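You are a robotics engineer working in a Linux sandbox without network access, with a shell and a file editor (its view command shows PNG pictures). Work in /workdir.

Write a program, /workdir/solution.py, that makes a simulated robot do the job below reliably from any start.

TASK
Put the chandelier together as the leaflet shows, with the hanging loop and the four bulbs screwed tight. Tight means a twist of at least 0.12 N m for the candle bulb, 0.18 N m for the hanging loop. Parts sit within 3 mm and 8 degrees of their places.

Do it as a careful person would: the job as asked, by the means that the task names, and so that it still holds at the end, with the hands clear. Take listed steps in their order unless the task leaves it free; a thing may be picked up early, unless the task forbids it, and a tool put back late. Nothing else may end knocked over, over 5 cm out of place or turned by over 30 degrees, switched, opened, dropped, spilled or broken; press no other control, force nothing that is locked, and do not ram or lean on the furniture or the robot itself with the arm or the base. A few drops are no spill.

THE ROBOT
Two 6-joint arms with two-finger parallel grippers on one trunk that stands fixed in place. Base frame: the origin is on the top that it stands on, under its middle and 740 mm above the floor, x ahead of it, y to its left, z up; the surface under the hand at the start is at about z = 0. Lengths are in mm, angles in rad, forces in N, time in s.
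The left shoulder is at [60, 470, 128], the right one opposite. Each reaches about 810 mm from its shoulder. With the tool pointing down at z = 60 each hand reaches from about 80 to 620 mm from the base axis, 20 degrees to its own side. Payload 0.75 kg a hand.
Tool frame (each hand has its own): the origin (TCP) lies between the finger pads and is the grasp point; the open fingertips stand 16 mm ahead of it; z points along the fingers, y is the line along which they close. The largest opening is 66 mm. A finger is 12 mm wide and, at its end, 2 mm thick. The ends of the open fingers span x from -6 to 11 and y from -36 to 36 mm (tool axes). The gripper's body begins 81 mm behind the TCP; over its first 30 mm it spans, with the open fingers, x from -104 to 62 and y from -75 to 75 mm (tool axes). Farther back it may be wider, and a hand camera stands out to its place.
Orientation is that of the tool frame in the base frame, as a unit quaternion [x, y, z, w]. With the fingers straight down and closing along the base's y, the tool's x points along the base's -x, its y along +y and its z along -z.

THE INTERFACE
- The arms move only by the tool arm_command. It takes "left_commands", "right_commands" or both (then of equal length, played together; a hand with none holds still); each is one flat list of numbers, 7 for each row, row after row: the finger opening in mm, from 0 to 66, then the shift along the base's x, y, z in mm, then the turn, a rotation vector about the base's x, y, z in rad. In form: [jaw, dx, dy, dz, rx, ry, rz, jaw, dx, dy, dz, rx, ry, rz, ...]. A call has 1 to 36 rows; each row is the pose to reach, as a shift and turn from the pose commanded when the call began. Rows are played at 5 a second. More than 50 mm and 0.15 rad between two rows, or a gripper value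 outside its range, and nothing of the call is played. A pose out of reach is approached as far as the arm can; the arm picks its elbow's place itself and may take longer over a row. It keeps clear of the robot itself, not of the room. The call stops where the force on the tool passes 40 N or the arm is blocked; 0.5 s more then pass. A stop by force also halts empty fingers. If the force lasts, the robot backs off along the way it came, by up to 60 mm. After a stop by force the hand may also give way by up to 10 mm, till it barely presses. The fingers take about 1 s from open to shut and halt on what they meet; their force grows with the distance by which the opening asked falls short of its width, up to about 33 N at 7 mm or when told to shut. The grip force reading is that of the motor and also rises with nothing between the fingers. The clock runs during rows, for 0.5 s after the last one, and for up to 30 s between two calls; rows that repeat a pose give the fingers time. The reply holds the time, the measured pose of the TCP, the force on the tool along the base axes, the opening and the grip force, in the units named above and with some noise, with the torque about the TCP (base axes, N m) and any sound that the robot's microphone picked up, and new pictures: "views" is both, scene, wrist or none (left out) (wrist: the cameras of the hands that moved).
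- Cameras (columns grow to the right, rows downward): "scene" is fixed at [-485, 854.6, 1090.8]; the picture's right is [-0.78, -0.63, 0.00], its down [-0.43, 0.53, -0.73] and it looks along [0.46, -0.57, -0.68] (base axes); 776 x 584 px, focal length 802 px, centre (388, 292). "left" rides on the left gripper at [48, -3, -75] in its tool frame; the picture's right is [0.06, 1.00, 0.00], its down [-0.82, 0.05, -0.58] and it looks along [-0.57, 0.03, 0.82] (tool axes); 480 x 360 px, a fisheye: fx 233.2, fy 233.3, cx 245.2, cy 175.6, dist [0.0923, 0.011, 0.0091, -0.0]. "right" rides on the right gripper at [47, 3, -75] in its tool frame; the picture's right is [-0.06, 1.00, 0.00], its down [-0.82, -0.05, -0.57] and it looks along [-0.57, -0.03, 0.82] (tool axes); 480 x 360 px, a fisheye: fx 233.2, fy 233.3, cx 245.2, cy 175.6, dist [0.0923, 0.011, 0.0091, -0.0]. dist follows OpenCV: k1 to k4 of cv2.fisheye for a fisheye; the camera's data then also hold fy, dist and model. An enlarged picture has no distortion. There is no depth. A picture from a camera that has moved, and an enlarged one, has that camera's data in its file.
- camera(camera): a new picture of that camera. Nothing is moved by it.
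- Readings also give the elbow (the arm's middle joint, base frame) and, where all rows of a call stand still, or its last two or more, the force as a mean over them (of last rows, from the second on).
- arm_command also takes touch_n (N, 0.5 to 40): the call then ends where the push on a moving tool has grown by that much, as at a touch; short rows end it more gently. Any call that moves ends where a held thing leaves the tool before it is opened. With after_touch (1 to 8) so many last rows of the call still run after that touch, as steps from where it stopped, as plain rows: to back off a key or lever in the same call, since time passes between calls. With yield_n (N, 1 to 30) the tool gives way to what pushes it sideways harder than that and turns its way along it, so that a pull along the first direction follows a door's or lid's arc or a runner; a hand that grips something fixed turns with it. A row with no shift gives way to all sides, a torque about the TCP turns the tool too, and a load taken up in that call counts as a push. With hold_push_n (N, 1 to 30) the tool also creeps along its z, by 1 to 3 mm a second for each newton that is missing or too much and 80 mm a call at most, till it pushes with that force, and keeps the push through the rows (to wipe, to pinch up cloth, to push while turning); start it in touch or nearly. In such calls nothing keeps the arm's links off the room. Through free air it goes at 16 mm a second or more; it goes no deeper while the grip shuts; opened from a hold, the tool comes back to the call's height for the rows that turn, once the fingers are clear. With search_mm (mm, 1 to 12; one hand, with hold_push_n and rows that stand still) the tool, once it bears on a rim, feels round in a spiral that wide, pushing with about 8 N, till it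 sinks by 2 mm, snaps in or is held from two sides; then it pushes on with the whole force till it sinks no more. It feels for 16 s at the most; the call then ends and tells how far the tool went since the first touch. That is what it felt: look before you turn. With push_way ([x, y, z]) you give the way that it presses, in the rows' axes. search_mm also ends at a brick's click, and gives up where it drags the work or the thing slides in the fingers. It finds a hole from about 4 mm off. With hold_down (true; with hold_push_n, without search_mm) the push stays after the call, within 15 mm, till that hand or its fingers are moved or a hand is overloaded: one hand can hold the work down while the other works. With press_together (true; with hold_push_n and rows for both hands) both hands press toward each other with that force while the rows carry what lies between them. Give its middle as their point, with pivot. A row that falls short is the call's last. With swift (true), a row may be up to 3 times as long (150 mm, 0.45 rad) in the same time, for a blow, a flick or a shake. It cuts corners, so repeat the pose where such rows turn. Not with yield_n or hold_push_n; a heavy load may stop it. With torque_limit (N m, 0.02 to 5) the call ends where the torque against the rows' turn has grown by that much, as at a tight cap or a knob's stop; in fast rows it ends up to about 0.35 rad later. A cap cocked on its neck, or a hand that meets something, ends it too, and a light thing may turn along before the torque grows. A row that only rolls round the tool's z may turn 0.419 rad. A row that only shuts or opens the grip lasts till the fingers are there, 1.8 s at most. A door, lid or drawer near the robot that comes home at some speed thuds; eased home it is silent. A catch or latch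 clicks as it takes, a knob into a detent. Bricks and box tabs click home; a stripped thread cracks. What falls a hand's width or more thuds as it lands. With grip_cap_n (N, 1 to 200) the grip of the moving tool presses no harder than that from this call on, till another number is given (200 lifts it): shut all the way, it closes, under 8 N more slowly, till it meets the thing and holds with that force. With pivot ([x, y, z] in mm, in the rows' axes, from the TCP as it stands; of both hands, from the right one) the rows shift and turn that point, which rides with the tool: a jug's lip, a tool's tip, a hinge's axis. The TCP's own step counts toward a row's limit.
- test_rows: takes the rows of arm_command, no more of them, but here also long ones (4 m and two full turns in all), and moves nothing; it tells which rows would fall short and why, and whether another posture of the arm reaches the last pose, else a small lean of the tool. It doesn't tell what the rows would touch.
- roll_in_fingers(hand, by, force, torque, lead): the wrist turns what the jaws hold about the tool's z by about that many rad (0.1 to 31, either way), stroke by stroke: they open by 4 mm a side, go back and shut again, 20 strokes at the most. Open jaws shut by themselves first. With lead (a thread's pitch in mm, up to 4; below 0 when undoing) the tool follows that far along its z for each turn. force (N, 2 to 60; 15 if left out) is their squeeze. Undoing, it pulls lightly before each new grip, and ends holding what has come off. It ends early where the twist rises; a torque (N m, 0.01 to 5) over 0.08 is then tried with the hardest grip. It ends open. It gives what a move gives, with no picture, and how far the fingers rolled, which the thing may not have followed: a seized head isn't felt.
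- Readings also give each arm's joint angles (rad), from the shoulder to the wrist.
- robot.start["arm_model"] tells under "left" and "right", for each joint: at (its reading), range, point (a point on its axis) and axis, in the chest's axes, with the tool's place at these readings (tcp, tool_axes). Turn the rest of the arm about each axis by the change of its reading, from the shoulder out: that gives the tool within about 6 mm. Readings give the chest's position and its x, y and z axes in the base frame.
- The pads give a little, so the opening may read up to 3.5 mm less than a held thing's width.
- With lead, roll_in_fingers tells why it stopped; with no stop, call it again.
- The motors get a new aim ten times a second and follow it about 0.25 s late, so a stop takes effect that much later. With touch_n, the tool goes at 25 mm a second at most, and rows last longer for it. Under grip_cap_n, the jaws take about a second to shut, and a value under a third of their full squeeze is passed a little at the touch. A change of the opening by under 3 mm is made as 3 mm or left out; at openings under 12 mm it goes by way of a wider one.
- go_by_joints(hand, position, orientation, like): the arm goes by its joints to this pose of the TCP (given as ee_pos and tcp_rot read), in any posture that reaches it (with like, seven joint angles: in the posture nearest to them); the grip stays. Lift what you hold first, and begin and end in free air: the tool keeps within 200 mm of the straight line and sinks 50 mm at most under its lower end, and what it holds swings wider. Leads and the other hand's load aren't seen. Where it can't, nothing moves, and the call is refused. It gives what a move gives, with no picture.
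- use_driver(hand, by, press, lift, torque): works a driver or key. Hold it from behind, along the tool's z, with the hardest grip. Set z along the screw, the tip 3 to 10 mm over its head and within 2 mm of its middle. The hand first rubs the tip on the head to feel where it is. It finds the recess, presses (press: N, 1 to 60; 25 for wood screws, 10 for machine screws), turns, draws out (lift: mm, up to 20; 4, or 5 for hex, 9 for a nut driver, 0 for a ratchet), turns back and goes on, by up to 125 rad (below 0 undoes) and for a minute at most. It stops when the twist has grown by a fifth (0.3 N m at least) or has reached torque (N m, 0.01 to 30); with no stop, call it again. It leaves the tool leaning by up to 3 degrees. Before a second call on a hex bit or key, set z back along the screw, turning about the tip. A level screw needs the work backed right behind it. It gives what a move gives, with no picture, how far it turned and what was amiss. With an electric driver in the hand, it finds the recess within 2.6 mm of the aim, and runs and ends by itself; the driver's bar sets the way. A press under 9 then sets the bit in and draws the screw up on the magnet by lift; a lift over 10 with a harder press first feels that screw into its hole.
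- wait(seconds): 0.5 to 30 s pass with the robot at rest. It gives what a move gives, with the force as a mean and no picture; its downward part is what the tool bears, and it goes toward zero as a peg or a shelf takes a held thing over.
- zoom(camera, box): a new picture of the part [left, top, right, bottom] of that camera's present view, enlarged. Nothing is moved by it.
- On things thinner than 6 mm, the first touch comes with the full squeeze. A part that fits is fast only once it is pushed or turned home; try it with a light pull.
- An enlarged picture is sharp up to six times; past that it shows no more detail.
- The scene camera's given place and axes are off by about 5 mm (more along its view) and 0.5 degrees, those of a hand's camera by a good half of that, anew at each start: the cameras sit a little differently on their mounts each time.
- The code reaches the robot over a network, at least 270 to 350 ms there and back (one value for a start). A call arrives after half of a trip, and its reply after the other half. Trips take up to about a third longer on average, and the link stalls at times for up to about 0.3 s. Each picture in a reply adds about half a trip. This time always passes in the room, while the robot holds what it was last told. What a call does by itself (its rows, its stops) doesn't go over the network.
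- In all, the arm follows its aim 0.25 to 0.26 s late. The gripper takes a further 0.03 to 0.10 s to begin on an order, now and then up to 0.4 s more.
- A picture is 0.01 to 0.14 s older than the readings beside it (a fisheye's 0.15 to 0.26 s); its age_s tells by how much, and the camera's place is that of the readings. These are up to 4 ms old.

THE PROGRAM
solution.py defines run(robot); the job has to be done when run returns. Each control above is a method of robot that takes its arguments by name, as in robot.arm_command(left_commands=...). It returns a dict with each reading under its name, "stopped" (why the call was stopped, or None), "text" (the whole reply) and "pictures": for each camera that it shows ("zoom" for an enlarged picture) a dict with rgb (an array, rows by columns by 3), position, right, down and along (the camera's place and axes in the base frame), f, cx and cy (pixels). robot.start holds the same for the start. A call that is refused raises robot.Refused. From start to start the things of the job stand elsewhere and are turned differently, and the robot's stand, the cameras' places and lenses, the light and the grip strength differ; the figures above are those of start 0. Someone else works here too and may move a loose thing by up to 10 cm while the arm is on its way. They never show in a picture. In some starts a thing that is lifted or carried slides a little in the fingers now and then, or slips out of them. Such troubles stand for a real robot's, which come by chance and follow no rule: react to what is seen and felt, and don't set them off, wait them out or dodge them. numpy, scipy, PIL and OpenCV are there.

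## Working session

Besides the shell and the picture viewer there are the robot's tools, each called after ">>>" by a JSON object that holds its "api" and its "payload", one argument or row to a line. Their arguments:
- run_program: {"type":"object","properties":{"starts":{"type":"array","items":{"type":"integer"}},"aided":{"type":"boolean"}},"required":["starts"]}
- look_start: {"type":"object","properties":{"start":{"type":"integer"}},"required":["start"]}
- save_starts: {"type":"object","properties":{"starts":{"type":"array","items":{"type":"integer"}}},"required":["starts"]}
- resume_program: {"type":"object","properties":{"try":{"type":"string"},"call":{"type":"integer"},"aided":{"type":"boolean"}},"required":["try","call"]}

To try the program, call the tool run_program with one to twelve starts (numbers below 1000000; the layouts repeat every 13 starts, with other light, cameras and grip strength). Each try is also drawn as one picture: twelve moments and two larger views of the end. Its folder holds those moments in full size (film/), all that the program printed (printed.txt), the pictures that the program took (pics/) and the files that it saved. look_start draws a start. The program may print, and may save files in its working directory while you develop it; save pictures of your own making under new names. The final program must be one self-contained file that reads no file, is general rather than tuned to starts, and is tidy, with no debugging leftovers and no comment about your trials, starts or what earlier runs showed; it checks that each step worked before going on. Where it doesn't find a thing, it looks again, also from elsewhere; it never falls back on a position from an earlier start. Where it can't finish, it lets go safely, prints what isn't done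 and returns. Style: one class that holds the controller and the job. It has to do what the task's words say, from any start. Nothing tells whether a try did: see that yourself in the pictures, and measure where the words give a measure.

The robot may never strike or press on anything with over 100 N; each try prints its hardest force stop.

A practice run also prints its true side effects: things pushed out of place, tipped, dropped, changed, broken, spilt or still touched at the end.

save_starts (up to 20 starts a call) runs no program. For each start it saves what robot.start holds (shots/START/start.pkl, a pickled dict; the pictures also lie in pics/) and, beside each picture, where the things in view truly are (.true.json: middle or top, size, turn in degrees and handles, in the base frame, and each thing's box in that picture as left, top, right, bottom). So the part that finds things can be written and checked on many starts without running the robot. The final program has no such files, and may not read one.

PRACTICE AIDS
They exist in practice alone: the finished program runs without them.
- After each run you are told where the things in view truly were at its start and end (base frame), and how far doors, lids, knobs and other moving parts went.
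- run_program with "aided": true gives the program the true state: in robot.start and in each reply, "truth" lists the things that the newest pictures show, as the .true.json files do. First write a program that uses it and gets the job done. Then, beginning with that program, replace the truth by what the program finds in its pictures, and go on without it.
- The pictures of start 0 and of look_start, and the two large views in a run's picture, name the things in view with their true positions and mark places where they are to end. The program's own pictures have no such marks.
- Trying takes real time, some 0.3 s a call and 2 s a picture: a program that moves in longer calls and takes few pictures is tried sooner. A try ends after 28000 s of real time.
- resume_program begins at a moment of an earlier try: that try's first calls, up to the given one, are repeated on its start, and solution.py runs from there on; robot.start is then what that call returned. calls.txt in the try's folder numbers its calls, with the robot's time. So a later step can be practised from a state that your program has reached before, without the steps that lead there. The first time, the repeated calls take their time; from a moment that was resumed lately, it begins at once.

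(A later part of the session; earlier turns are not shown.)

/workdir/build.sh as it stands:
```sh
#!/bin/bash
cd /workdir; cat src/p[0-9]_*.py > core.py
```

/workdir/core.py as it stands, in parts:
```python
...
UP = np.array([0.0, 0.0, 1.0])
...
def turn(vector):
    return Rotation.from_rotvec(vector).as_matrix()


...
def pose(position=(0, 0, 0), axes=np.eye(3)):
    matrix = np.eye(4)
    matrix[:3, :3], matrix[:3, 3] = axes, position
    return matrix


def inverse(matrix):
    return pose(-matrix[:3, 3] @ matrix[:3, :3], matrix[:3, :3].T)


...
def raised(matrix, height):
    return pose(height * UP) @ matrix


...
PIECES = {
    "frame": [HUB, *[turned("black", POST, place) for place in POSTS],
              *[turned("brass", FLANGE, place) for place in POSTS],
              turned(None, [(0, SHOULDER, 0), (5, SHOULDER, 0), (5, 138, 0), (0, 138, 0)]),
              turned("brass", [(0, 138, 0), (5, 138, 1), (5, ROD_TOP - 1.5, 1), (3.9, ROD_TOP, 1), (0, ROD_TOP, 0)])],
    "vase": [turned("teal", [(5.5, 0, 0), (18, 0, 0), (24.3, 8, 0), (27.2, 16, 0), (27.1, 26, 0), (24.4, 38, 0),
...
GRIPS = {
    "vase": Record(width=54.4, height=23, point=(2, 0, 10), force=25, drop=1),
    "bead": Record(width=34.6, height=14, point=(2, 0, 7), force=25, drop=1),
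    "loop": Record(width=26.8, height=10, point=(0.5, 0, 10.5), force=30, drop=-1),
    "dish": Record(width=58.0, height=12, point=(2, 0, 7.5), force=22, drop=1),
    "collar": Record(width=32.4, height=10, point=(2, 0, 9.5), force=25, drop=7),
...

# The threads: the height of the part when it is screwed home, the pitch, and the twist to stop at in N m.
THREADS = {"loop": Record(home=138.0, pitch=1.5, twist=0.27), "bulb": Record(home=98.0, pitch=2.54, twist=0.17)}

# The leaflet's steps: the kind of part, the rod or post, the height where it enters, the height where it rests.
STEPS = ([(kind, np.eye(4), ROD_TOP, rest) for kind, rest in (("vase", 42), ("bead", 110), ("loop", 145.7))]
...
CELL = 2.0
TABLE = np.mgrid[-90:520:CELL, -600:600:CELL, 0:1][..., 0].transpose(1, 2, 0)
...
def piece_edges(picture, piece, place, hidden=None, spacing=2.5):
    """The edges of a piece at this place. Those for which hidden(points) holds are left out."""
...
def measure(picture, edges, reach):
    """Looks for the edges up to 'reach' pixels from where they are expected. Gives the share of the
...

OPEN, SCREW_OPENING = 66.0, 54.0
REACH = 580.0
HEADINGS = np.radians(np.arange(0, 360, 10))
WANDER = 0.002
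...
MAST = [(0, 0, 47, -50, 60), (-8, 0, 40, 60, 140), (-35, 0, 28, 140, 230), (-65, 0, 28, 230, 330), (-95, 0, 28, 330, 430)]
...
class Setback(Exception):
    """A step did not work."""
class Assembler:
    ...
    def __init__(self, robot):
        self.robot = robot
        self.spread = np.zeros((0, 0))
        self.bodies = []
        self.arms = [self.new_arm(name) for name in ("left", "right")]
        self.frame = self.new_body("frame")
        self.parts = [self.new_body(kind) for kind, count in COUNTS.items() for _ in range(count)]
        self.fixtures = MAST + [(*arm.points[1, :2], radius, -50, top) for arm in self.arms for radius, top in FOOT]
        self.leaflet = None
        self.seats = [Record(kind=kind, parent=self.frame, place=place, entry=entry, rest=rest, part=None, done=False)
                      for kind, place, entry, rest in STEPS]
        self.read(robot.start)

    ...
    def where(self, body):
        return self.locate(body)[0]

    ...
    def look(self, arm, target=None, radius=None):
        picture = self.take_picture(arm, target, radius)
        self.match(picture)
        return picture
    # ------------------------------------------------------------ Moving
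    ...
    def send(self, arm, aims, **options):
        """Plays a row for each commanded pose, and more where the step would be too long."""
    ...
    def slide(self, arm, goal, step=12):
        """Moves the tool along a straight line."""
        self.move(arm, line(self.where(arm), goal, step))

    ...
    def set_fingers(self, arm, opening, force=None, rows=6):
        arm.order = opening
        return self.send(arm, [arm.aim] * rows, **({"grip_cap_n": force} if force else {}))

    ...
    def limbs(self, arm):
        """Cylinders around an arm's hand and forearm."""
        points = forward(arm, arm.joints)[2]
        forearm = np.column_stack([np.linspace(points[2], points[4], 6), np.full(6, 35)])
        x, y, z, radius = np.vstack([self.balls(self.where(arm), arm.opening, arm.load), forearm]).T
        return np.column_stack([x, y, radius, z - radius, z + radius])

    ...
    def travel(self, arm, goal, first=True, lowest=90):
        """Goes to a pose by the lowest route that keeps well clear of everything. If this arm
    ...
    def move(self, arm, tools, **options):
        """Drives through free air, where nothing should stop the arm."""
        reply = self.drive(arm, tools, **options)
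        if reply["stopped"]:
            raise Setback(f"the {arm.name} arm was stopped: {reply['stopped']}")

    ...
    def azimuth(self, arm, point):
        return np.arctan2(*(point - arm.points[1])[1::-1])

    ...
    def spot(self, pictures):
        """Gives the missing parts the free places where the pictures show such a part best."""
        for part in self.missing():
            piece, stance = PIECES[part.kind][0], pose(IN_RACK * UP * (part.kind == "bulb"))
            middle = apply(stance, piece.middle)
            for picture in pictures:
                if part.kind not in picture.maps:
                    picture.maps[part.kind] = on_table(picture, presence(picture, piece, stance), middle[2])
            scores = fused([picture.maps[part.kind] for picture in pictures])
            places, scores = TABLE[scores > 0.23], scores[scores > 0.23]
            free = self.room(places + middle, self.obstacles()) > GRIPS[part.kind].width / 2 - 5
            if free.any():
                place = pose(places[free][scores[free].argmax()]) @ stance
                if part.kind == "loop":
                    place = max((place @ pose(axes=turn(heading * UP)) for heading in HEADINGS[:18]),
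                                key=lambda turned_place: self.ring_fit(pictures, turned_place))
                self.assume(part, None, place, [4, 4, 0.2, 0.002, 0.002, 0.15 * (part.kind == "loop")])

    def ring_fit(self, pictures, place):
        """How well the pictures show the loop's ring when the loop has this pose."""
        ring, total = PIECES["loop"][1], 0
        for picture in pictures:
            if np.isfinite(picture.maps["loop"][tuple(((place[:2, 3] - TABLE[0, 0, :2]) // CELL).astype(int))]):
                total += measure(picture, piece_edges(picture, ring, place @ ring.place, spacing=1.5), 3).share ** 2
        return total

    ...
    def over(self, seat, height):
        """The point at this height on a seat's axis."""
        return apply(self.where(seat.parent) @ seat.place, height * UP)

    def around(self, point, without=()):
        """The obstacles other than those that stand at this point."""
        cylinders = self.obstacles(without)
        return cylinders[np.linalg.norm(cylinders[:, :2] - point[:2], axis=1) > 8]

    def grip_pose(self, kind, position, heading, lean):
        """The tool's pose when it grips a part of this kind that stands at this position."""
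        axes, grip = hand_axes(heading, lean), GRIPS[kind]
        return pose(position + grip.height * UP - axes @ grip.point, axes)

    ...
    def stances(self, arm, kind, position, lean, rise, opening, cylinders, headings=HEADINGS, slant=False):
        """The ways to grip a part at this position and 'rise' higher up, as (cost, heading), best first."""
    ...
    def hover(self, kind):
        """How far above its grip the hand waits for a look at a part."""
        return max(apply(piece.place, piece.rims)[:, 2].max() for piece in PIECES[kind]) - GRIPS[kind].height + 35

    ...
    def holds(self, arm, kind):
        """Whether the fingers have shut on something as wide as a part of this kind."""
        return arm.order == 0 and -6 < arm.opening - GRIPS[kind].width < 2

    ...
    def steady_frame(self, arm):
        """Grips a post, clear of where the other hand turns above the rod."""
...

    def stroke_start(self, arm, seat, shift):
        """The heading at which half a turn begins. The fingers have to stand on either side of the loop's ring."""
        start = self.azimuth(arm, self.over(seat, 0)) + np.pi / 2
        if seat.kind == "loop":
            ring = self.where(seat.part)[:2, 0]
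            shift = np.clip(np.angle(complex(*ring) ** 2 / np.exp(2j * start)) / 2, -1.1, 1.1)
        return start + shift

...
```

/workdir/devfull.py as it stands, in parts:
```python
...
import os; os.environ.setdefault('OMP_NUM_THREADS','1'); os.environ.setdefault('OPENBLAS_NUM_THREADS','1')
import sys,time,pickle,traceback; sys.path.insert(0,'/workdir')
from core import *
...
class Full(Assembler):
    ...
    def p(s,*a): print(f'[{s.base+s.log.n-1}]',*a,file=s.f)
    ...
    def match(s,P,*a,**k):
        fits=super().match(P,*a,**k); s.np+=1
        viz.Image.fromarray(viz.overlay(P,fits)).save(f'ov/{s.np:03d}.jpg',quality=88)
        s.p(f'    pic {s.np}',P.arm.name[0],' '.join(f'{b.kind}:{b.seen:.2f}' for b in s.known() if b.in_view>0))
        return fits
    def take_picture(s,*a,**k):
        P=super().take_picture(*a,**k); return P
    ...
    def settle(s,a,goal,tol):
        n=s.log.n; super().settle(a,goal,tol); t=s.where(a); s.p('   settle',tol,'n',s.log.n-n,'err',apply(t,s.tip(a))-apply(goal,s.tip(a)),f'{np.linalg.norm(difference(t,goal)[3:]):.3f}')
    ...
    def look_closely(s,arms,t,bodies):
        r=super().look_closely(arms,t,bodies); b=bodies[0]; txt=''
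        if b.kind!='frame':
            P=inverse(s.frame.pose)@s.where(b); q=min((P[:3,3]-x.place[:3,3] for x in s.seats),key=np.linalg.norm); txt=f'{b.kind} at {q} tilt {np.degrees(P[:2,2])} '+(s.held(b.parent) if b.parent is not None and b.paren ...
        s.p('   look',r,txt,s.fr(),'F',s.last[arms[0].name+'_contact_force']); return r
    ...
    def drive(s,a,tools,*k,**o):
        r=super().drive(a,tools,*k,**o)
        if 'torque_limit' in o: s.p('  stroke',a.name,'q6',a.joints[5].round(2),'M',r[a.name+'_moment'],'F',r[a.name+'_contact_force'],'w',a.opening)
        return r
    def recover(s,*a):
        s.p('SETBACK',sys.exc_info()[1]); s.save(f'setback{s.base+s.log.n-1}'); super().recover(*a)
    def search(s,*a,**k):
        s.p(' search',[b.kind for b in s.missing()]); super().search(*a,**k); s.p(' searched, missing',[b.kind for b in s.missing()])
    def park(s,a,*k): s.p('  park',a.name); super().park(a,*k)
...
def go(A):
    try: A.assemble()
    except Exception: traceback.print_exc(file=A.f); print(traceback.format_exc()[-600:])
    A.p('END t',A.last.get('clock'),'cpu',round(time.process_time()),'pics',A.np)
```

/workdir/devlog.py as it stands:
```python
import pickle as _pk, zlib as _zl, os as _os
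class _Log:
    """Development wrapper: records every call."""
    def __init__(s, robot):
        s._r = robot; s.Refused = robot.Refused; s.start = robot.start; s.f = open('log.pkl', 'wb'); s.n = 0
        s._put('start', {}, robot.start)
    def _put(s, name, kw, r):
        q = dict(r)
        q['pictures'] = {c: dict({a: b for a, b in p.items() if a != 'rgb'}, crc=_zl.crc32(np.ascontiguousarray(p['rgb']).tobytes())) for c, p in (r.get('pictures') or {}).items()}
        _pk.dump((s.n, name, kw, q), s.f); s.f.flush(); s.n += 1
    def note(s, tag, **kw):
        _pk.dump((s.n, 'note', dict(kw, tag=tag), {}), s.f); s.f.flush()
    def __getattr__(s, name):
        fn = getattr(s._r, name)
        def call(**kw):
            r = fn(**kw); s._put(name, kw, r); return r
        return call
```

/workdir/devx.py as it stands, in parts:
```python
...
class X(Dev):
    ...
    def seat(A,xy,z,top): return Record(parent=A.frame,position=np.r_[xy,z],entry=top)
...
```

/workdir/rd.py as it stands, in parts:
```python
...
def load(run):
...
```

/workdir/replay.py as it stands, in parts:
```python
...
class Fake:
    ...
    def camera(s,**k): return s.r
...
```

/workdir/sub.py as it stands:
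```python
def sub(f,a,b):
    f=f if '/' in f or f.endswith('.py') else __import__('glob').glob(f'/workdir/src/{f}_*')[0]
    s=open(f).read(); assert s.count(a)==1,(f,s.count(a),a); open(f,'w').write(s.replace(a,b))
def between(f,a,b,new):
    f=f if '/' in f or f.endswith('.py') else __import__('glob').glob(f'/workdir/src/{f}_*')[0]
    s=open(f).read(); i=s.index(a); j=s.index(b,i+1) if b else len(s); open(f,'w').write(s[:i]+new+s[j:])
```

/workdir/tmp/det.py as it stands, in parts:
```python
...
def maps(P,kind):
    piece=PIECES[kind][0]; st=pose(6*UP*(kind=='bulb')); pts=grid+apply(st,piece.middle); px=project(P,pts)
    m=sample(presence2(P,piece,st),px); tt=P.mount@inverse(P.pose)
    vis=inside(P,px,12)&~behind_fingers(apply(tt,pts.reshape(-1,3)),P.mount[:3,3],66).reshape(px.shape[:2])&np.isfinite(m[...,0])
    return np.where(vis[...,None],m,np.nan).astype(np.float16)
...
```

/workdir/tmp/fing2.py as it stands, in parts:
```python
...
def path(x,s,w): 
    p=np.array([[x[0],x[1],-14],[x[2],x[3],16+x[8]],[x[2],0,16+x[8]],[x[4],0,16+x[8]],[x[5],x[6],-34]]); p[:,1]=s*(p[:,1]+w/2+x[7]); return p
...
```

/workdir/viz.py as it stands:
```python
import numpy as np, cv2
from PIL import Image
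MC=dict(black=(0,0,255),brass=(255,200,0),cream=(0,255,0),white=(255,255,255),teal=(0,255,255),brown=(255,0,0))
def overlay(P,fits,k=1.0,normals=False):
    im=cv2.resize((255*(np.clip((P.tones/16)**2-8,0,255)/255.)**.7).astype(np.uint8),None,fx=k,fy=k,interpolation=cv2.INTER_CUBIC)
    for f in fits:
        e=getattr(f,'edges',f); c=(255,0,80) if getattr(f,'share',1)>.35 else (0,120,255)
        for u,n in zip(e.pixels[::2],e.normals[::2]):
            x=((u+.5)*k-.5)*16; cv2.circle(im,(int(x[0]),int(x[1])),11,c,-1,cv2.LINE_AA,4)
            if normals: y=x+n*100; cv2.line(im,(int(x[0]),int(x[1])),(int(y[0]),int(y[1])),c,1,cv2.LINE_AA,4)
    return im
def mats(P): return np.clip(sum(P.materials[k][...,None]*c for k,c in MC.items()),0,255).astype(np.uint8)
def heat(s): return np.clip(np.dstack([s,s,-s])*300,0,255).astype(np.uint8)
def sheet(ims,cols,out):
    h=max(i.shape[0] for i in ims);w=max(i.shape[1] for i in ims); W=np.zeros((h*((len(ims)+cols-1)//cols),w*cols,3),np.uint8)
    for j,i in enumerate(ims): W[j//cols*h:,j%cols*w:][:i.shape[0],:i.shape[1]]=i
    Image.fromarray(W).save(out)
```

```bash
cd /workdir && cat > tmp/e.py <<'EOF'
import sys; sys.path.insert(0,'/workdir')
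from sub import *
between('p8','    def stroke_start(',None,'''    def stroke_arc(self, arm, seat):
        """The headings at which a stroke begins and ends. The fingers have to stand on either side of the loop's ring."""
        end = self.azimuth(arm, self.over(seat, 0)) - STROKE / 2
        if seat.kind == "loop":
            ring = self.where(seat.part)[:2, 0]
            return end + STROKE - (end + STROKE - np.arctan2(ring[1], ring[0])) % np.pi, end
        return end + STROKE, end

    def screwing_arm(self, seat):
        """The arm that can best turn the part on this seat."""
        position, costs = self.over(seat, seat.rest), []
        for arm in self.arms:
            headings = self.azimuth(arm, position) + np.linspace(-STROKE / 2, STROKE / 2, 9)
            ways = self.stances(arm, seat.kind, position, 0, self.hover(seat.kind), SCREW_OPENING,
                                self.around(position), headings)
            costs.append(sum(cost for cost, _ in ways) if len(ways) == len(headings) else np.inf)
        if min(costs) == np.inf:
            raise Setback(f"no arm can turn the {seat.kind}")
        return self.arms[np.argmin(costs)]

    def screw_pose(self, seat, heading, rise=0.0):
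        return self.grip_pose(seat.kind, self.over(seat, seat.part.pose[2, 3] + rise), heading, 0)

    def heading(self, arm, near):
        """The heading of a hand, within half a turn of the given one."""
        return near + np.angle(-complex(*self.where(arm)[:2, 0]) / np.exp(1j * near))

    def regrip(self, arm, seat):
        """Turns the open fingers back around the part on a seat, and shuts them on it."""
        part, (start, end) = seat.part, self.stroke_arc(arm, seat)
        headings = np.arange(start, self.heading(arm, end + STROKE / 2), -0.135)[::-1]
        if len(headings) > 1:
            self.move(arm, [self.screw_pose(seat, heading) for heading in headings])
        self.doubt(self.frame, [0.7, 0.7, 0, 0, 0, 0.01])
        if not self.look_closely([arm], self.over(seat, part.pose[2, 3] + 20), [part]):
            raise Setback(f"the {part.kind} is no longer on its seat")
        if part.kind == "loop":
            start += np.angle(np.exp(2j * (self.stroke_arc(arm, seat)[0] - start))) / 2
        self.settle(arm, self.screw_pose(seat, start), 0.8)
        self.set_fingers(arm, 0, GRIPS[part.kind].force, 7)
        if not self.holds(arm, part.kind):
            raise Setback(f"the fingers did not shut on the {part.kind}")
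        return start, end

    def tighten(self, arm, twist):
        """Winds the wrist up in small steps. Tells whether the part then resists this twist."""
        for _ in range(14):
            reply = self.send(arm, [arm.aim @ pose(axes=turn(0.03 * UP))] * 2)
            if reply[arm.name + "_moment"][2] > twist:
                return True
        return False

    def stroke(self, arm, seat, home):
        """Turns the part on a seat as far as the wrist goes, while easing the seat back toward its
        home. Tells whether the part has become tight."""
        part, thread, (start, end) = seat.part, THREADS[seat.kind], self.regrip(arm, seat)
        back = home - self.over(seat, 0)
        back *= 2 / max(np.linalg.norm(back), 2)
        angles = np.linspace(0, start - end, int((start - end) / 0.125) + 2)[1:]
        reply = self.drive(arm, [pose(back * angle / angles[-1])
                                 @ self.screw_pose(seat, start - angle, -1 - thread.pitch * angle / (2 * np.pi))
                                 for angle in angles], learn=False, torque_limit=thread.stop)
        tight = "torque" in (reply["stopped"] or "") and self.tighten(arm, thread.twist)
        angle = start - self.heading(arm, end + STROKE / 2)
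        self.set_fingers(arm, SCREW_OPENING, rows=4)
        part.pose = raised(part.pose, -thread.pitch * angle / (2 * np.pi)) @ pose(axes=turn(-angle * UP))
        self.doubt(part, [0.2, 0.2, 0.4, 0.01, 0.01, 0.15 * (part.kind == "loop")])
        return tight and part.pose[2, 3] < thread.home + 2

    def screw(self, seat):
        """Screws the part on a seat down till it is tight. The frame is held against the loop's twist."""
        thread, arm, rise = THREADS[seat.kind], self.screwing_arm(seat), self.hover(seat.kind)
        other, start, home = self.other(arm), self.stroke_arc(arm, seat)[0], self.over(seat, 0)
        if seat.kind == "loop":
            self.steady_frame(other)
        elif np.linalg.norm(self.limbs(other)[:, :2] - home[:2], axis=1).min() < 180:
            self.park(other)
        arm.order = SCREW_OPENING
        self.travel(arm, self.screw_pose(seat, start, rise))
        if not self.look_closely([arm], self.over(seat, seat.rest + 20), [seat.part]):
            raise Setback(f"the {seat.kind} is no longer on its seat")
        self.settle(arm, self.screw_pose(seat, start, rise - 12), 2)
        self.slide(arm, self.screw_pose(seat, start), 8)
        strokes = round(2 * (seat.rest - thread.home) / thread.pitch) + 8
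        if not any(self.stroke(arm, seat, home) for _ in range(strokes)):
            raise Setback(f"the {seat.kind} does not become tight")
        self.withdraw(arm, SCREW_OPENING)
        if seat.kind == "loop":
            self.withdraw(other, 44)

''')
sub('p4','OPEN, SCREW_OPENING = 66.0, 54.0\n','OPEN, SCREW_OPENING = 66.0, 54.0\nSTROKE = 4.0\n')
between('p2','# The threads:','# The leaflet','''# The threads: the height of the part when it is screwed home and the pitch; in N m, the rise of the twist
# that ends a stroke, and the twist that the wrist has to read, its own friction included.
THREADS = {"loop": Record(home=138.0, pitch=1.5, stop=0.25, twist=0.45),
           "bulb": Record(home=98.0, pitch=2.54, stop=0.17, twist=0.32)}

''')
between('p7','    def ring_fit(','    def search(','''    def fit_ring(self, pictures, place, angles):
        """The loop's pose, turned by that one of these angles at which the pictures show its ring best."""
        ring, places = PIECES["loop"][1], [place @ pose(axes=turn(angle * UP)) for angle in angles]
        return places[np.argmax([sum(measure(picture, piece_edges(picture, ring, turned_place @ ring.place), 4).share ** 2
                                     for picture in pictures) for turned_place in places])]

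''')
sub('p7','''                    place = max((place @ pose(axes=turn(heading * UP)) for heading in HEADINGS[:18]),
                                key=lambda turned_place: self.ring_fit(pictures, turned_place))
''','''                    cell = tuple(((place[:2, 3] - TABLE[0, 0, :2]) // CELL).astype(int))
                    showing = [picture for picture in pictures if np.isfinite(picture.maps["loop"][cell])]
                    place = self.fit_ring(showing, place, HEADINGS[:18])
''')
sub('p5','''        picture = self.take_picture(arm, target, radius)
        self.match(picture)
''','''        picture, loop = self.take_picture(arm, target, radius), self.loop
        if target is not None and loop.pose is not None and np.linalg.norm(self.where(loop)[:3, 3] - target) < 40:
            doubt = np.sqrt(self.spread[loop.slot, loop.slot][5, 5])
            if doubt > 0.06:
                place = self.fit_ring([picture], self.where(loop), np.linspace(-4, 4, 25) * min(doubt, 0.3))
                loop.pose = inverse(self.where(loop.parent)) @ place
        self.match(picture)
''')
sub('p5','''        self.fixtures = MAST''','''        self.loop = next(part for part in self.parts if part.kind == "loop")
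        self.fixtures = MAST''')
EOF
python tmp/e.py; ./build.sh; cat > solution.py <<'EOF'
import sys; sys.path.insert(0,'/workdir')
from devfull import *
class E(Full):
    def tb(s,a):
        r=s.robot.camera(camera=a.name); return [(t['centre'],t['yaw'],t['tilt']) for t in r['truth'] if t['name']=='candle bulb' and t['centre'][2]>60]
    def st(s,a,tag):
        s.p('   ',tag,'q6 %.3f'%a.joints[5],'M',s.last[a.name+'_moment'],'w',a.opening,s.tb(a) if s.seat.kind=='bulb' else '')
    def tighten(s,a,twist):
        s.st(a,'stop')
        for _ in range(14):
            reply = s.send(a, [a.aim @ pose(axes=turn(0.03 * UP))] * 2); s.st(a,'wind')
            if reply[a.name + "_moment"][2] > twist: return True
        return False
    def regrip(s,a,seat):
        r=super().regrip(a,seat); s.st(a,'grip'); return r
    def withdraw(s,a,o):
        if o==SCREW_OPENING:
            s.st(a,'opened')
            for d in (1,-1):
                for _ in range(3): s.send(a, [a.aim @ pose(axes=turn(0.03*d * UP))] * 2); s.st(a,f'free {d}')
            s.set_fingers(a,0,GRIPS[s.seat.kind].force,8); s.st(a,'regrip')
            for _ in range(10): s.send(a, [a.aim @ pose(axes=turn(-0.03 * UP))] * 2); s.st(a,'undo')
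        super().withdraw(a,o)
def run(robot):
    A=E(robot); left=robot.start['left_ee_pos'][0]
    A.seats=[A.seats[17]] if int(left*10)%2 else A.seats[:3]
    go(A)
EOF
python - <<'EOF'
import pickle
for s in range(14): print(s,int(pickle.load(open(f'/workdir/shots/{s}/start.pkl','rb'))['left_ee_pos'][0]*10)%2,end='; ')
EOF
```

```text
0 0; 1 0; 2 0; 3 1; 4 0; 5 0; 6 1; 7 0; 8 0; 9 1; 10 0; 11 0; 12 0; 13 0; 
```

>>> {"api": "run_program", "payload": {
  "starts": [3,6,9,1],
  "aided": true
}}

```text
start 3: the program ran to its end; ended at 394 s after 161 calls; force stops 0; side effects: none; picture: runs/029_start3/film.png
truly, at the start (base frame, mm): drip dish middle [48.0, 238.0, 9.0], turned -92.0 degrees; candle collar middle [288.0, 191.0, 8.0], turned -68.0 degrees; candle sleeve middle [169.0, -153.0, 25.0], turned -80.0 degrees; drip dish middle [82.0, 334.0, 9.0], turned -88.0 degrees; candle collar middle [275.0, 262.0, 8.0], turned -75.0 degrees; candle sleeve middle [210.0, -225.0, 25.0], turned -87.0 degrees; drip dish middle [201.0, 225.0, 9.0], turned -100.0 degrees; candle collar middle [325.0, 377.0, 8.0], turned -67.0 degrees; candle sleeve middle [131.0, -336.0, 25.0], turned -104.0 degrees; drip dish middle [195.0, 325.0, 9.0], turned -55.0 degrees; candle collar middle [260.0, 428.0, 8.0], turned -52.0 degrees; candle sleeve middle [207.0, -348.0, 25.0], turned -76.0 degrees; center vase middle [84.0, -137.0, 34.0], turned -111.0 degrees; neck bead middle [104.0, -246.0, 14.0], turned -103.0 degrees; candle bulb middle [270.0, -166.0, 50.0], turned -90.0 degrees; candle bulb middle [270.0, -232.0, 50.0], turned -90.0 degrees
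truly, at the end (base frame, mm): drip dish middle [48.0, 238.0, 9.0], turned -92.0 degrees; candle collar middle [288.0, 191.0, 8.0], turned -68.0 degrees; candle sleeve middle [169.0, -153.0, 25.0], turned -80.0 degrees; drip dish middle [82.0, 334.0, 9.0], turned -88.0 degrees; candle collar middle [275.0, 262.0, 8.0], turned -75.0 degrees; candle sleeve middle [210.0, -225.0, 25.0], turned -87.0 degrees; drip dish middle [201.0, 225.0, 9.0], turned -100.0 degrees; candle collar middle [325.0, 377.0, 8.0], turned -67.0 degrees; candle sleeve middle [131.0, -336.0, 25.0], turned -104.0 degrees; drip dish middle [195.0, 325.0, 9.0], turned -55.0 degrees; candle collar middle [260.0, 428.0, 8.0], turned -52.0 degrees; candle sleeve middle [207.0, -348.0, 25.0], turned -76.0 degrees; center vase middle [84.0, -137.0, 34.0], turned -111.0 degrees; neck bead middle [104.0, -246.0, 14.0], turned -103.0 degrees; candle bulb middle [93.0, -57.0, 142.0], turned -65.0 degrees; candle bulb middle [270.0, -232.0, 50.0], turned -90.0 degrees
The chandelier is put together.

start 6: the program ran to its end; ended at 398 s after 157 calls; force stops 0; side effects: none; picture: runs/029_start6/film.png
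truly, at the start (base frame, mm): drip dish middle [-1.0, 152.0, 9.0], turned -95.0 degrees; candle collar middle [222.0, 189.0, 8.0], turned -94.0 degrees; candle sleeve middle [228.0, -110.0, 25.0], turned -87.0 degrees; drip dish middle [45.0, 309.0, 9.0], turned -79.0 degrees; candle collar middle [290.0, 205.0, 8.0], turned -59.0 degrees; candle sleeve middle [108.0, -238.0, 25.0], turned -87.0 degrees; drip dish middle [151.0, 181.0, 9.0], turned -84.0 degrees; candle collar middle [204.0, 298.0, 8.0], turned -90.0 degrees; candle sleeve middle [180.0, -301.0, 25.0], turned -106.0 degrees; drip dish middle [189.0, 369.0, 9.0], turned -100.0 degrees; candle collar middle [268.0, 330.0, 8.0], turned -81.0 degrees; candle sleeve middle [94.0, -333.0, 25.0], turned -26.0 degrees; center vase middle [81.0, -160.0, 34.0], turned -75.0 degrees; neck bead middle [73.0, -290.0, 14.0], turned -127.0 degrees; candle bulb middle [270.0, -166.0, 50.0], turned -90.0 degrees; candle bulb middle [270.0, -232.0, 50.0], turned -90.0 degrees
truly, at the end (base frame, mm): drip dish middle [-1.0, 152.0, 9.0], turned -95.0 degrees; candle collar middle [222.0, 189.0, 8.0], turned -94.0 degrees; candle sleeve middle [228.0, -110.0, 25.0], turned -87.0 degrees; drip dish middle [45.0, 309.0, 9.0], turned -79.0 degrees; candle collar middle [290.0, 205.0, 8.0], turned -59.0 degrees; candle sleeve middle [108.0, -238.0, 25.0], turned -87.0 degrees; drip dish middle [151.0, 181.0, 9.0], turned -84.0 degrees; candle collar middle [204.0, 298.0, 8.0], turned -90.0 degrees; candle sleeve middle [180.0, -301.0, 25.0], turned -106.0 degrees; drip dish middle [189.0, 369.0, 9.0], turned -100.0 degrees; candle collar middle [268.0, 330.0, 8.0], turned -81.0 degrees; candle sleeve middle [94.0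, -333.0, 25.0], turned -26.0 degrees; center vase middle [81.0, -160.0, 34.0], turned -75.0 degrees; neck bead middle [73.0, -290.0, 14.0], turned -127.0 degrees; candle bulb middle [91.0, -56.0, 142.0], turned -76.0 degrees; candle bulb middle [270.0, -232.0, 50.0], turned -90.0 degrees
The chandelier is put together.

start 9: the program ran to its end; ended at 413 s after 166 calls; force stops 0; side effects: none; picture: runs/029_start9/film.png
truly, at the start (base frame, mm): drip dish middle [10.0, 116.0, 9.0], turned -95.0 degrees; candle collar middle [250.0, 192.0, 8.0], turned -120.0 degrees; candle sleeve middle [133.0, -180.0, 25.0], turned -72.0 degrees; drip dish middle [45.0, 327.0, 9.0], turned -71.0 degrees; candle collar middle [232.0, 300.0, 8.0], turned -80.0 degrees; candle sleeve middle [155.0, -129.0, 25.0], turned -120.0 degrees; drip dish middle [123.0, 192.0, 9.0], turned -105.0 degrees; candle collar middle [337.0, 317.0, 8.0], turned -98.0 degrees; candle sleeve middle [116.0, -274.0, 25.0], turned -107.0 degrees; drip dish middle [152.0, 304.0, 9.0], turned -83.0 degrees; candle collar middle [184.0, 447.0, 8.0], turned -100.0 degrees; candle sleeve middle [217.0, -344.0, 25.0], turned -106.0 degrees; center vase middle [64.0, -161.0, 34.0], turned -111.0 degrees; neck bead middle [42.0, -281.0, 14.0], turned -113.0 degrees; candle bulb middle [270.0, -166.0, 50.0], turned -90.0 degrees; candle bulb middle [270.0, -232.0, 50.0], turned -90.0 degrees
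truly, at the end (base frame, mm): drip dish middle [10.0, 116.0, 9.0], turned -95.0 degrees; candle collar middle [250.0, 192.0, 8.0], turned -120.0 degrees; candle sleeve middle [133.0, -180.0, 25.0], turned -72.0 degrees; drip dish middle [45.0, 327.0, 9.0], turned -71.0 degrees; candle collar middle [232.0, 300.0, 8.0], turned -80.0 degrees; candle sleeve middle [155.0, -129.0, 25.0], turned -120.0 degrees; drip dish middle [123.0, 192.0, 9.0], turned -105.0 degrees; candle collar middle [337.0, 317.0, 8.0], turned -98.0 degrees; candle sleeve middle [116.0, -274.0, 25.0], turned -107.0 degrees; drip dish middle [152.0, 304.0, 9.0], turned -83.0 degrees; candle collar middle [184.0, 447.0, 8.0], turned -100.0 degrees; candle sleeve middle [217.0, -344.0, 25.0], turned -106.0 degrees; center vase middle [64.0, -161.0, 34.0], turned -111.0 degrees; neck bead middle [42.0, -281.0, 14.0], turned -113.0 degrees; candle bulb middle [90.0, -53.0, 142.0], turned -77.0 degrees; candle bulb middle [270.0, -232.0, 50.0], turned -90.0 degrees
The chandelier is put together.

start 1: the program ran to its end; ended at 680 s after 251 calls; force stops 0; side effects: none; picture: runs/029_start1/film.png
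truly, at the start (base frame, mm): drip dish middle [42.0, 186.0, 9.0], turned -96.0 degrees; candle collar middle [231.0, 196.0, 8.0], turned -91.0 degrees; candle sleeve middle [144.0, -113.0, 25.0], turned -72.0 degrees; drip dish middle [47.0, 288.0, 9.0], turned -87.0 degrees; candle collar middle [258.0, 275.0, 8.0], turned -93.0 degrees; candle sleeve middle [220.0, -194.0, 25.0], turned -55.0 degrees; drip dish middle [171.0, 212.0, 9.0], turned -88.0 degrees; candle collar middle [279.0, 348.0, 8.0], turned -101.0 degrees; candle sleeve middle [168.0, -262.0, 25.0], turned -64.0 degrees; drip dish middle [174.0, 316.0, 9.0], turned -82.0 degrees; candle collar middle [220.0, 409.0, 8.0], turned -79.0 degrees; candle sleeve middle [156.0, -346.0, 25.0], turned -64.0 degrees; center vase middle [44.0, -185.0, 34.0], turned -112.0 degrees; neck bead middle [103.0, -287.0, 14.0], turned -111.0 degrees; candle bulb middle [270.0, -166.0, 50.0], turned -90.0 degrees; candle bulb middle [270.0, -232.0, 50.0], turned -90.0 degrees
truly, at the end (base frame, mm): drip dish middle [42.0, 186.0, 9.0], turned -96.0 degrees; candle collar middle [231.0, 196.0, 8.0], turned -91.0 degrees; candle sleeve middle [144.0, -113.0, 25.0], turned -72.0 degrees; drip dish middle [47.0, 288.0, 9.0], turned -87.0 degrees; candle collar middle [258.0, 275.0, 8.0], turned -93.0 degrees; candle sleeve middle [220.0, -194.0, 25.0], turned -55.0 degrees; drip dish middle [171.0, 212.0, 9.0], turned -88.0 degrees; candle collar middle [279.0, 348.0, 8.0], turned -101.0 degrees; candle sleeve middle [168.0, -262.0, 25.0], turned -64.0 degrees; drip dish middle [174.0, 316.0, 9.0], turned -82.0 degrees; candle collar middle [220.0, 409.0, 8.0], turned -79.0 degrees; candle sleeve middle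 [156.0, -346.0, 25.0], turned -64.0 degrees; center vase middle [184.0, 30.0, 76.0], turned -82.0 degrees; neck bead middle [185.0, 31.0, 124.0], turned -11.0 degrees; candle bulb middle [270.0, -166.0, 50.0], turned -90.0 degrees; candle bulb middle [270.0, -232.0, 50.0], turned -90.0 degrees
The chandelier is put together.
```

```bash
cd /workdir; for s in 3 6 1; do echo == $s; sed -n '/SCREW/,$p' runs/029_start$s/dev.txt | grep -v "settle\| pic " | cut -c1-135 | tail -36; done
```

```text
== 3
[95]    look True bulb at [ -0.1  -0.4 103.8] tilt [0.6 0.3]  frame [188.9  27.1] -1.8 F [-0.5, 1.3, 0.7]
[98]     grip q6 -1.988 M [0.03, -0.09, 0.0] w 32.6 [([93.0, -56.0, 147.0], -178.0, 0)]
[99]   stroke right q6 2.01 M [0.05, 0.08, 0.04] F [-0.2, 0.6, -0.5] w 32.6
[102]    look True bulb at [ -0.1  -0.4 102.3] tilt [0.6 0.3]  frame [188.5  27.1] -2.2 F [-0.3, 1.3, 0.8]
[105]     grip q6 -1.986 M [0.25, 0.09, 0.04] w 32.3 [([92.0, -56.0, 145.0], -47.0, 0)]
[106]   stroke right q6 2.01 M [0.14, 0.11, 0.09] F [1.0, 0.0, 1.2] w 32.0
[109]    look True bulb at [ -0.1  -0.4 100.9] tilt [0.8 0.5]  frame [188.4  26.7] -1.8 F [-0.5, -1.2, -1.4]
[111]     grip q6 -1.981 M [-0.08, -0.06, -0.03] w 32.3 [([92.0, -56.0, 143.0], 83.0, 0)]
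[112]   STOPPED stopped in row 24 (right hand): the torque grew by the amount asked; the commanded pose is now the measured on
[112]   stroke right q6 0.81 M [0.04, -0.07, -0.32] F [-1.5, 1.4, 2.5] w 32.3
[113]     stop q6 0.806 M [0.04, -0.07, -0.32] w 32.3 [([92.0, -56.0, 142.0], -77.0, 0)]
[115]     wind q6 0.810 M [-0.04, 0.15, 0.28] w 32.3 [([92.0, -56.0, 142.0], -78.0, 0)]
[117]     wind q6 0.848 M [-0.05, 0.09, 0.3] w 32.3 [([91.0, -55.0, 142.0], -80.0, 0)]
[119]     wind q6 0.878 M [-0.07, 0.12, 0.32] w 32.3 [([91.0, -55.0, 142.0], -81.0, 0)]
[121]     wind q6 0.897 M [-0.1, -0.14, 0.33] w 32.3 [([91.0, -55.0, 142.0], -82.0, 0)]
[123]     opened q6 0.915 M [0.11, 0.06, 0.04] w 54.4 [([91.0, -55.0, 142.0], -82.0, 0)]
[125]     free 1 q6 0.942 M [-0.09, -0.04, 0.09] w 54.4 [([91.0, -55.0, 142.0], -82.0, 0)]
[127]     free 1 q6 0.976 M [0.07, 0.03, 0.09] w 54.4 [([91.0, -55.0, 142.0], -82.0, 0)]
[129]     free 1 q6 1.004 M [0.1, 0.05, 0.05] w 54.4 [([91.0, -55.0, 142.0], -82.0, 0)]
[131]     free -1 q6 0.981 M [-0.04, -0.03, -0.05] w 54.4 [([91.0, -55.0, 142.0], -82.0, 0)]
[133]     free -1 q6 0.953 M [-0.07, -0.03, -0.09] w 54.4 [([91.0, -55.0, 142.0], -82.0, 0)]
[135]     free -1 q6 0.916 M [-0.07, -0.03, -0.06] w 54.4 [([91.0, -55.0, 142.0], -82.0, 0)]
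[137]     regrip q6 0.916 M [-0.08, -0.05, -0.09] w 32.3 [([91.0, -55.0, 142.0], -82.0, 0)]
[139]     undo q6 0.895 M [0.05, -0.11, -0.32] w 32.3 [([91.0, -55.0, 142.0], -81.0, 0)]
[141]     undo q6 0.862 M [-0.02, -0.09, -0.28] w 32.3 [([92.0, -56.0, 142.0], -79.0, 0)]
[143]     undo q6 0.836 M [0.06, -0.08, -0.27] w 32.3 [([92.0, -56.0, 142.0], -77.0, 0)]
[145]     undo q6 0.798 M [0.08, -0.06, -0.29] w 32.3 [([92.0, -56.0, 142.0], -75.0, 0)]
[147]     undo q6 0.771 M [0.15, -0.01, -0.26] w 32.3 [([93.0, -57.0, 142.0], -74.0, 0)]
[149]     undo q6 0.742 M [-0.02, 0.11, -0.32] w 32.3 [([93.0, -57.0, 142.0], -72.0, 0)]
[151]     undo q6 0.716 M [-0.15, 0.09, -0.28] w 32.3 [([93.0, -57.0, 142.0], -70.0, 0)]
[153]     undo q6 0.686 M [-0.03, 0.12, -0.26] w 32.3 [([93.0, -57.0, 142.0], -68.0, 0)]
[155]     undo q6 0.648 M [0.15, -0.03, -0.21] w 32.3 [([93.0, -57.0, 142.0], -66.0, 0)]
[157]     undo q6 0.621 M [0.13, -0.01, -0.24] w 32.3 [([93.0, -57.0, 142.0], -65.0, 0)]
[159]   park left
[160]   park right
[161] END t 393.4 cpu 27 pics 34
== 6
[88]     grip q6 -1.957 M [-0.11, -0.04, -0.03] w 32.6 [([93.0, -56.0, 148.0], 41.0, 0)]
[89]   stroke right q6 2.04 M [0.22, 0.1, 0.07] F [0.5, 1.6, -0.8] w 32.2
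[92]    look True bulb at [ -0.1  -0.2 103.7] tilt [ 0.2 -0.1]  frame [186.3  31.3] -1.8 F [-0.1, -2.6, -2.0]
[97]     grip q6 -1.958 M [0.26, 0.13, 0.08] w 32.9 [([93.0, -55.0, 147.0], 172.0, 0)]
[98]   stroke right q6 2.03 M [0.07, 0.06, 0.12] F [0.8, 3.6, 1.7] w 32.9
[101]    look True bulb at [ -0.1  -0.2 101.7] tilt [-0.1 -0.2]  frame [186.   31.3] -2.2 F [-0.5, -4.8, -1.8]
[105]     grip q6 -1.957 M [-0.13, -0.05, -0.04] w 32.6 [([92.0, -55.0, 145.0], -57.0, 0)]
[106]   stroke right q6 2.03 M [-0.01, -0.12, 0.14] F [-1.0, -1.1, 0.0] w 32.2
[109]    look True bulb at [-0.2 -0.2 99.8] tilt [-0.2 -0.2]  frame [186.1  31.1] -1.8 F [-0.6, -8.0, -3.7]
[111]     grip q6 -1.957 M [0.02, -0.14, -0.05] w 32.6 [([92.0, -56.0, 143.0], 74.0, 0)]
[112]   STOPPED stopped in row 25 (right hand): the torque grew by the amount asked; the commanded pose is now the measured on
[112]   stroke right q6 0.95 M [-0.02, -0.09, -0.28] F [-0.9, 1.4, 2.5] w 32.2
[113]     stop q6 0.953 M [-0.02, -0.09, -0.28] w 32.2 [([91.0, -55.0, 142.0], -92.0, 0)]
[115]     wind q6 0.958 M [-0.05, 0.0, 0.3] w 32.2 [([91.0, -55.0, 142.0], -92.0, 0)]
[117]     wind q6 0.984 M [-0.05, 0.1, 0.47] w 32.2 [([90.0, -55.0, 142.0], -93.0, 0)]
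[119]     opened q6 1.007 M [-0.09, -0.06, -0.04] w 54.4 [([89.0, -54.0, 142.0], -93.0, 0)]
[121]     free 1 q6 1.026 M [-0.11, -0.08, 0.13] w 54.4 [([89.0, -54.0, 142.0], -93.0, 0)]
[123]     free 1 q6 1.061 M [0.07, 0.02, 0.11] w 54.4 [([89.0, -54.0, 142.0], -93.0, 0)]
[125]     free 1 q6 1.087 M [0.1, -0.08, 0.11] w 54.4 [([89.0, -54.0, 142.0], -93.0, 0)]
[127]     free -1 q6 1.072 M [-0.08, -0.03, -0.05] w 54.4 [([89.0, -54.0, 142.0], -93.0, 0)]
[129]     free -1 q6 1.040 M [-0.01, -0.05, -0.09] w 54.4 [([89.0, -54.0, 142.0], -93.0, 0)]
[131]     free -1 q6 1.007 M [0.01, -0.07, -0.08] w 54.4 [([89.0, -54.0, 142.0], -93.0, 0)]
[133]     regrip q6 1.007 M [-0.08, -0.08, -0.05] w 32.2 [([90.0, -55.0, 142.0], -93.0, 0)]
[135]     undo q6 0.990 M [0.21, 0.1, -0.32] w 32.2 [([91.0, -55.0, 142.0], -92.0, 0)]
[137]     undo q6 0.956 M [0.07, -0.1, -0.33] w 32.2 [([91.0, -55.0, 142.0], -90.0, 0)]
[139]     undo q6 0.923 M [0.05, -0.13, -0.35] w 32.2 [([91.0, -56.0, 142.0], -88.0, 0)]
[141]     undo q6 0.899 M [-0.29, -0.05, -0.34] w 32.2 [([91.0, -56.0, 142.0], -87.0, 0)]
[143]     undo q6 0.862 M [-0.18, -0.15, -0.3] w 32.2 [([91.0, -56.0, 142.0], -85.0, 0)]
[145]     undo q6 0.834 M [-0.29, -0.05, -0.35] w 32.2 [([91.0, -56.0, 142.0], -83.0, 0)]
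[147]     undo q6 0.798 M [-0.03, -0.23, -0.25] w 32.2 [([91.0, -56.0, 142.0], -81.0, 0)]
[149]     undo q6 0.773 M [-0.2, -0.17, -0.25] w 32.2 [([91.0, -56.0, 142.0], -80.0, 0)]
[151]     undo q6 0.742 M [-0.2, -0.17, -0.25] w 32.2 [([91.0, -56.0, 142.0], -78.0, 0)]
[153]     undo q6 0.709 M [-0.33, -0.08, -0.22] w 32.2 [([91.0, -56.0, 142.0], -76.0, 0)]
[155]   park left
[156]   park right
[157] END t 398.1 cpu 26 pics 34
== 1
[207]   stroke left q6 -2.03 M [-0.25, -0.11, 0.11] F [-0.5, 4.9, -0.6] w 24.8
[210]    look True loop at [ -0.2   0.  139.9] tilt [-2.2  0.2]  frame [180.   28.9] -0.0 F [-0.1, 0.2, -1.2]
[212]     grip q6 1.112 M [-0.21, -0.15, -0.07] w 25.0 
[213]   stroke left q6 -2.03 M [0.01, 0.04, 0.13] F [-1.0, 2.6, 0.6] w 25.0
[216]    look True loop at [ -0.3  -0.  139.5] tilt [-2.   0.2]  frame [180.   28.7] -0.0 F [-1.1, 4.2, -2.1]
[218]     grip q6 1.115 M [-0.02, 0.08, -0.04] w 24.8 
[219]   stroke left q6 -2.03 M [-0.3, -0.12, 0.03] F [-1.6, 8.0, 0.7] w 24.8
[222]    look True loop at [ -0.4  -0.  138.8] tilt [-1.9  0.2]  frame [180.   28.8] -0.0 F [0.1, 1.2, -1.5]
[223]     grip q6 1.107 M [0.07, 0.08, -0.07] w 25.0 
[224]   STOPPED stopped in row 12 (left hand): the torque grew by the amount asked; the commanded pose is now the measured one
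[224]   stroke left q6 -0.24 M [0.13, -0.06, -0.34] F [0.8, -1.0, -0.3] w 25.0
[224]     stop q6 -0.236 M [0.13, -0.06, -0.34] w 25.0 
[225]     wind q6 -0.234 M [0.1, -0.04, 0.27] w 25.0 
[226]     wind q6 -0.262 M [-0.1, 0.0, 0.44] w 25.0 
[227]     wind q6 -0.288 M [-0.12, -0.01, 0.54] w 25.0 
[228]     opened q6 -0.302 M [0.03, -0.03, 0.1] w 54.0 
[229]     free 1 q6 -0.332 M [-0.05, 0.04, 0.1] w 54.0 
[230]     free 1 q6 -0.361 M [0.09, -0.07, 0.12] w 54.0 
[231]     free 1 q6 -0.389 M [-0.08, 0.03, 0.1] w 54.0 
[232]     free -1 q6 -0.375 M [0.1, 0.08, -0.11] w 54.0 
[233]     free -1 q6 -0.344 M [-0.03, -0.08, -0.14] w 54.0 
[234]     free -1 q6 -0.312 M [-0.03, -0.05, -0.13] w 54.0 
[235]     regrip q6 -0.311 M [-0.01, -0.09, 0.09] w 25.0 
[236]     undo q6 -0.288 M [0.14, 0.11, -0.23] w 25.0 
[237]     undo q6 -0.262 M [-0.11, 0.06, -0.34] w 25.0 
[238]     undo q6 -0.230 M [0.24, 0.09, -0.43] w 24.8 
[239]     undo q6 -0.204 M [0.28, 0.08, -0.44] w 24.8 
[240]     undo q6 -0.175 M [0.28, 0.05, -0.41] w 24.8 
[241]     undo q6 -0.145 M [0.32, 0.06, -0.33] w 24.8 
[242]     undo q6 -0.115 M [0.3, 0.09, -0.26] w 24.8 
[243]     undo q6 -0.082 M [0.36, 0.04, -0.25] w 24.8 
[244]     undo q6 -0.051 M [0.37, 0.03, -0.19] w 24.8 
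[245]     undo q6 -0.016 M [0.32, 0.04, -0.17] w 24.8 
[249]   park left
[250]   park right
[251] END t 679.3 cpu 33 pics 65
```

```bash
cd /workdir && cat > tmp/e.py <<'EOF'
import sys; sys.path.insert(0,'/workdir')
from sub import *
between('p8','    def tighten(','    def stroke(','''    def wind(self, arm):
        """Turns the wrist on by a small step and gives the twist that it then reads."""
        return self.send(arm, [arm.aim @ pose(axes=turn(0.03 * UP))] * 2)[arm.name + "_moment"][2]

''')
sub('p8','''    def stroke(self, arm, seat, home):
        """Turns the part on a seat as far as the wrist goes, while easing the seat back toward its
        home. Tells whether the part has become tight."""''','''    def stroke(self, arm, seat, home, friction):
        """Turns the part on a seat as far as the wrist goes, while easing the seat back toward its
        home. Tells whether the part then resists the full twist beyond the wrist's own friction."""''')
sub('p8','''        tight = "torque" in (reply["stopped"] or "") and self.tighten(arm, thread.twist)
''','''        tight = "torque" in (reply["stopped"] or "") and any(self.wind(arm) > friction + thread.twist for _ in range(12))
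''')
sub('p8','''        self.settle(arm, self.screw_pose(seat, start, rise - 12), 2)
''','''        friction = np.mean([self.wind(arm) for _ in range(4)][1:])
        self.settle(arm, self.screw_pose(seat, start, rise - 12), 2)
''')
sub('p8','self.stroke(arm, seat, home) for','self.stroke(arm, seat, home, friction) for')
between('p2','# The threads:','# The leaflet','''# The threads: the height of the part when it is screwed home, the pitch, and in N m the rise of the twist
# that ends a stroke and the twist that the part is then given, well over the 0.18 and 0.12 asked for.
THREADS = {"loop": Record(home=138.0, pitch=1.5, stop=0.25, twist=0.34),
           "bulb": Record(home=98.0, pitch=2.54, stop=0.17, twist=0.22)}

''')
sub('devfull.py','''    def recover(s''','''    def wind(s,a):
        m=super().wind(a); s.p('   wind',m); return m
    def recover(s''')
EOF
python tmp/e.py; ./build.sh; python - <<'EOF'
import sys; sys.path.insert(0,'/workdir')
import viz,numpy as np,glob
from PIL import Image
viz.sheet([np.array(Image.open(glob.glob(f'/workdir/shots/{s}/pics/*scene.png')[0]).convert('RGB').resize((388,292))) for s in list(range(13))+[17,30,43]],4,'/workdir/tmp/a.png')
EOF
cat > solution.py <<'EOF'
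import sys; sys.path.insert(0,'/workdir')
from devfull import *
def run(robot): go(Full(robot))
EOF
```

```text
(no output)
```

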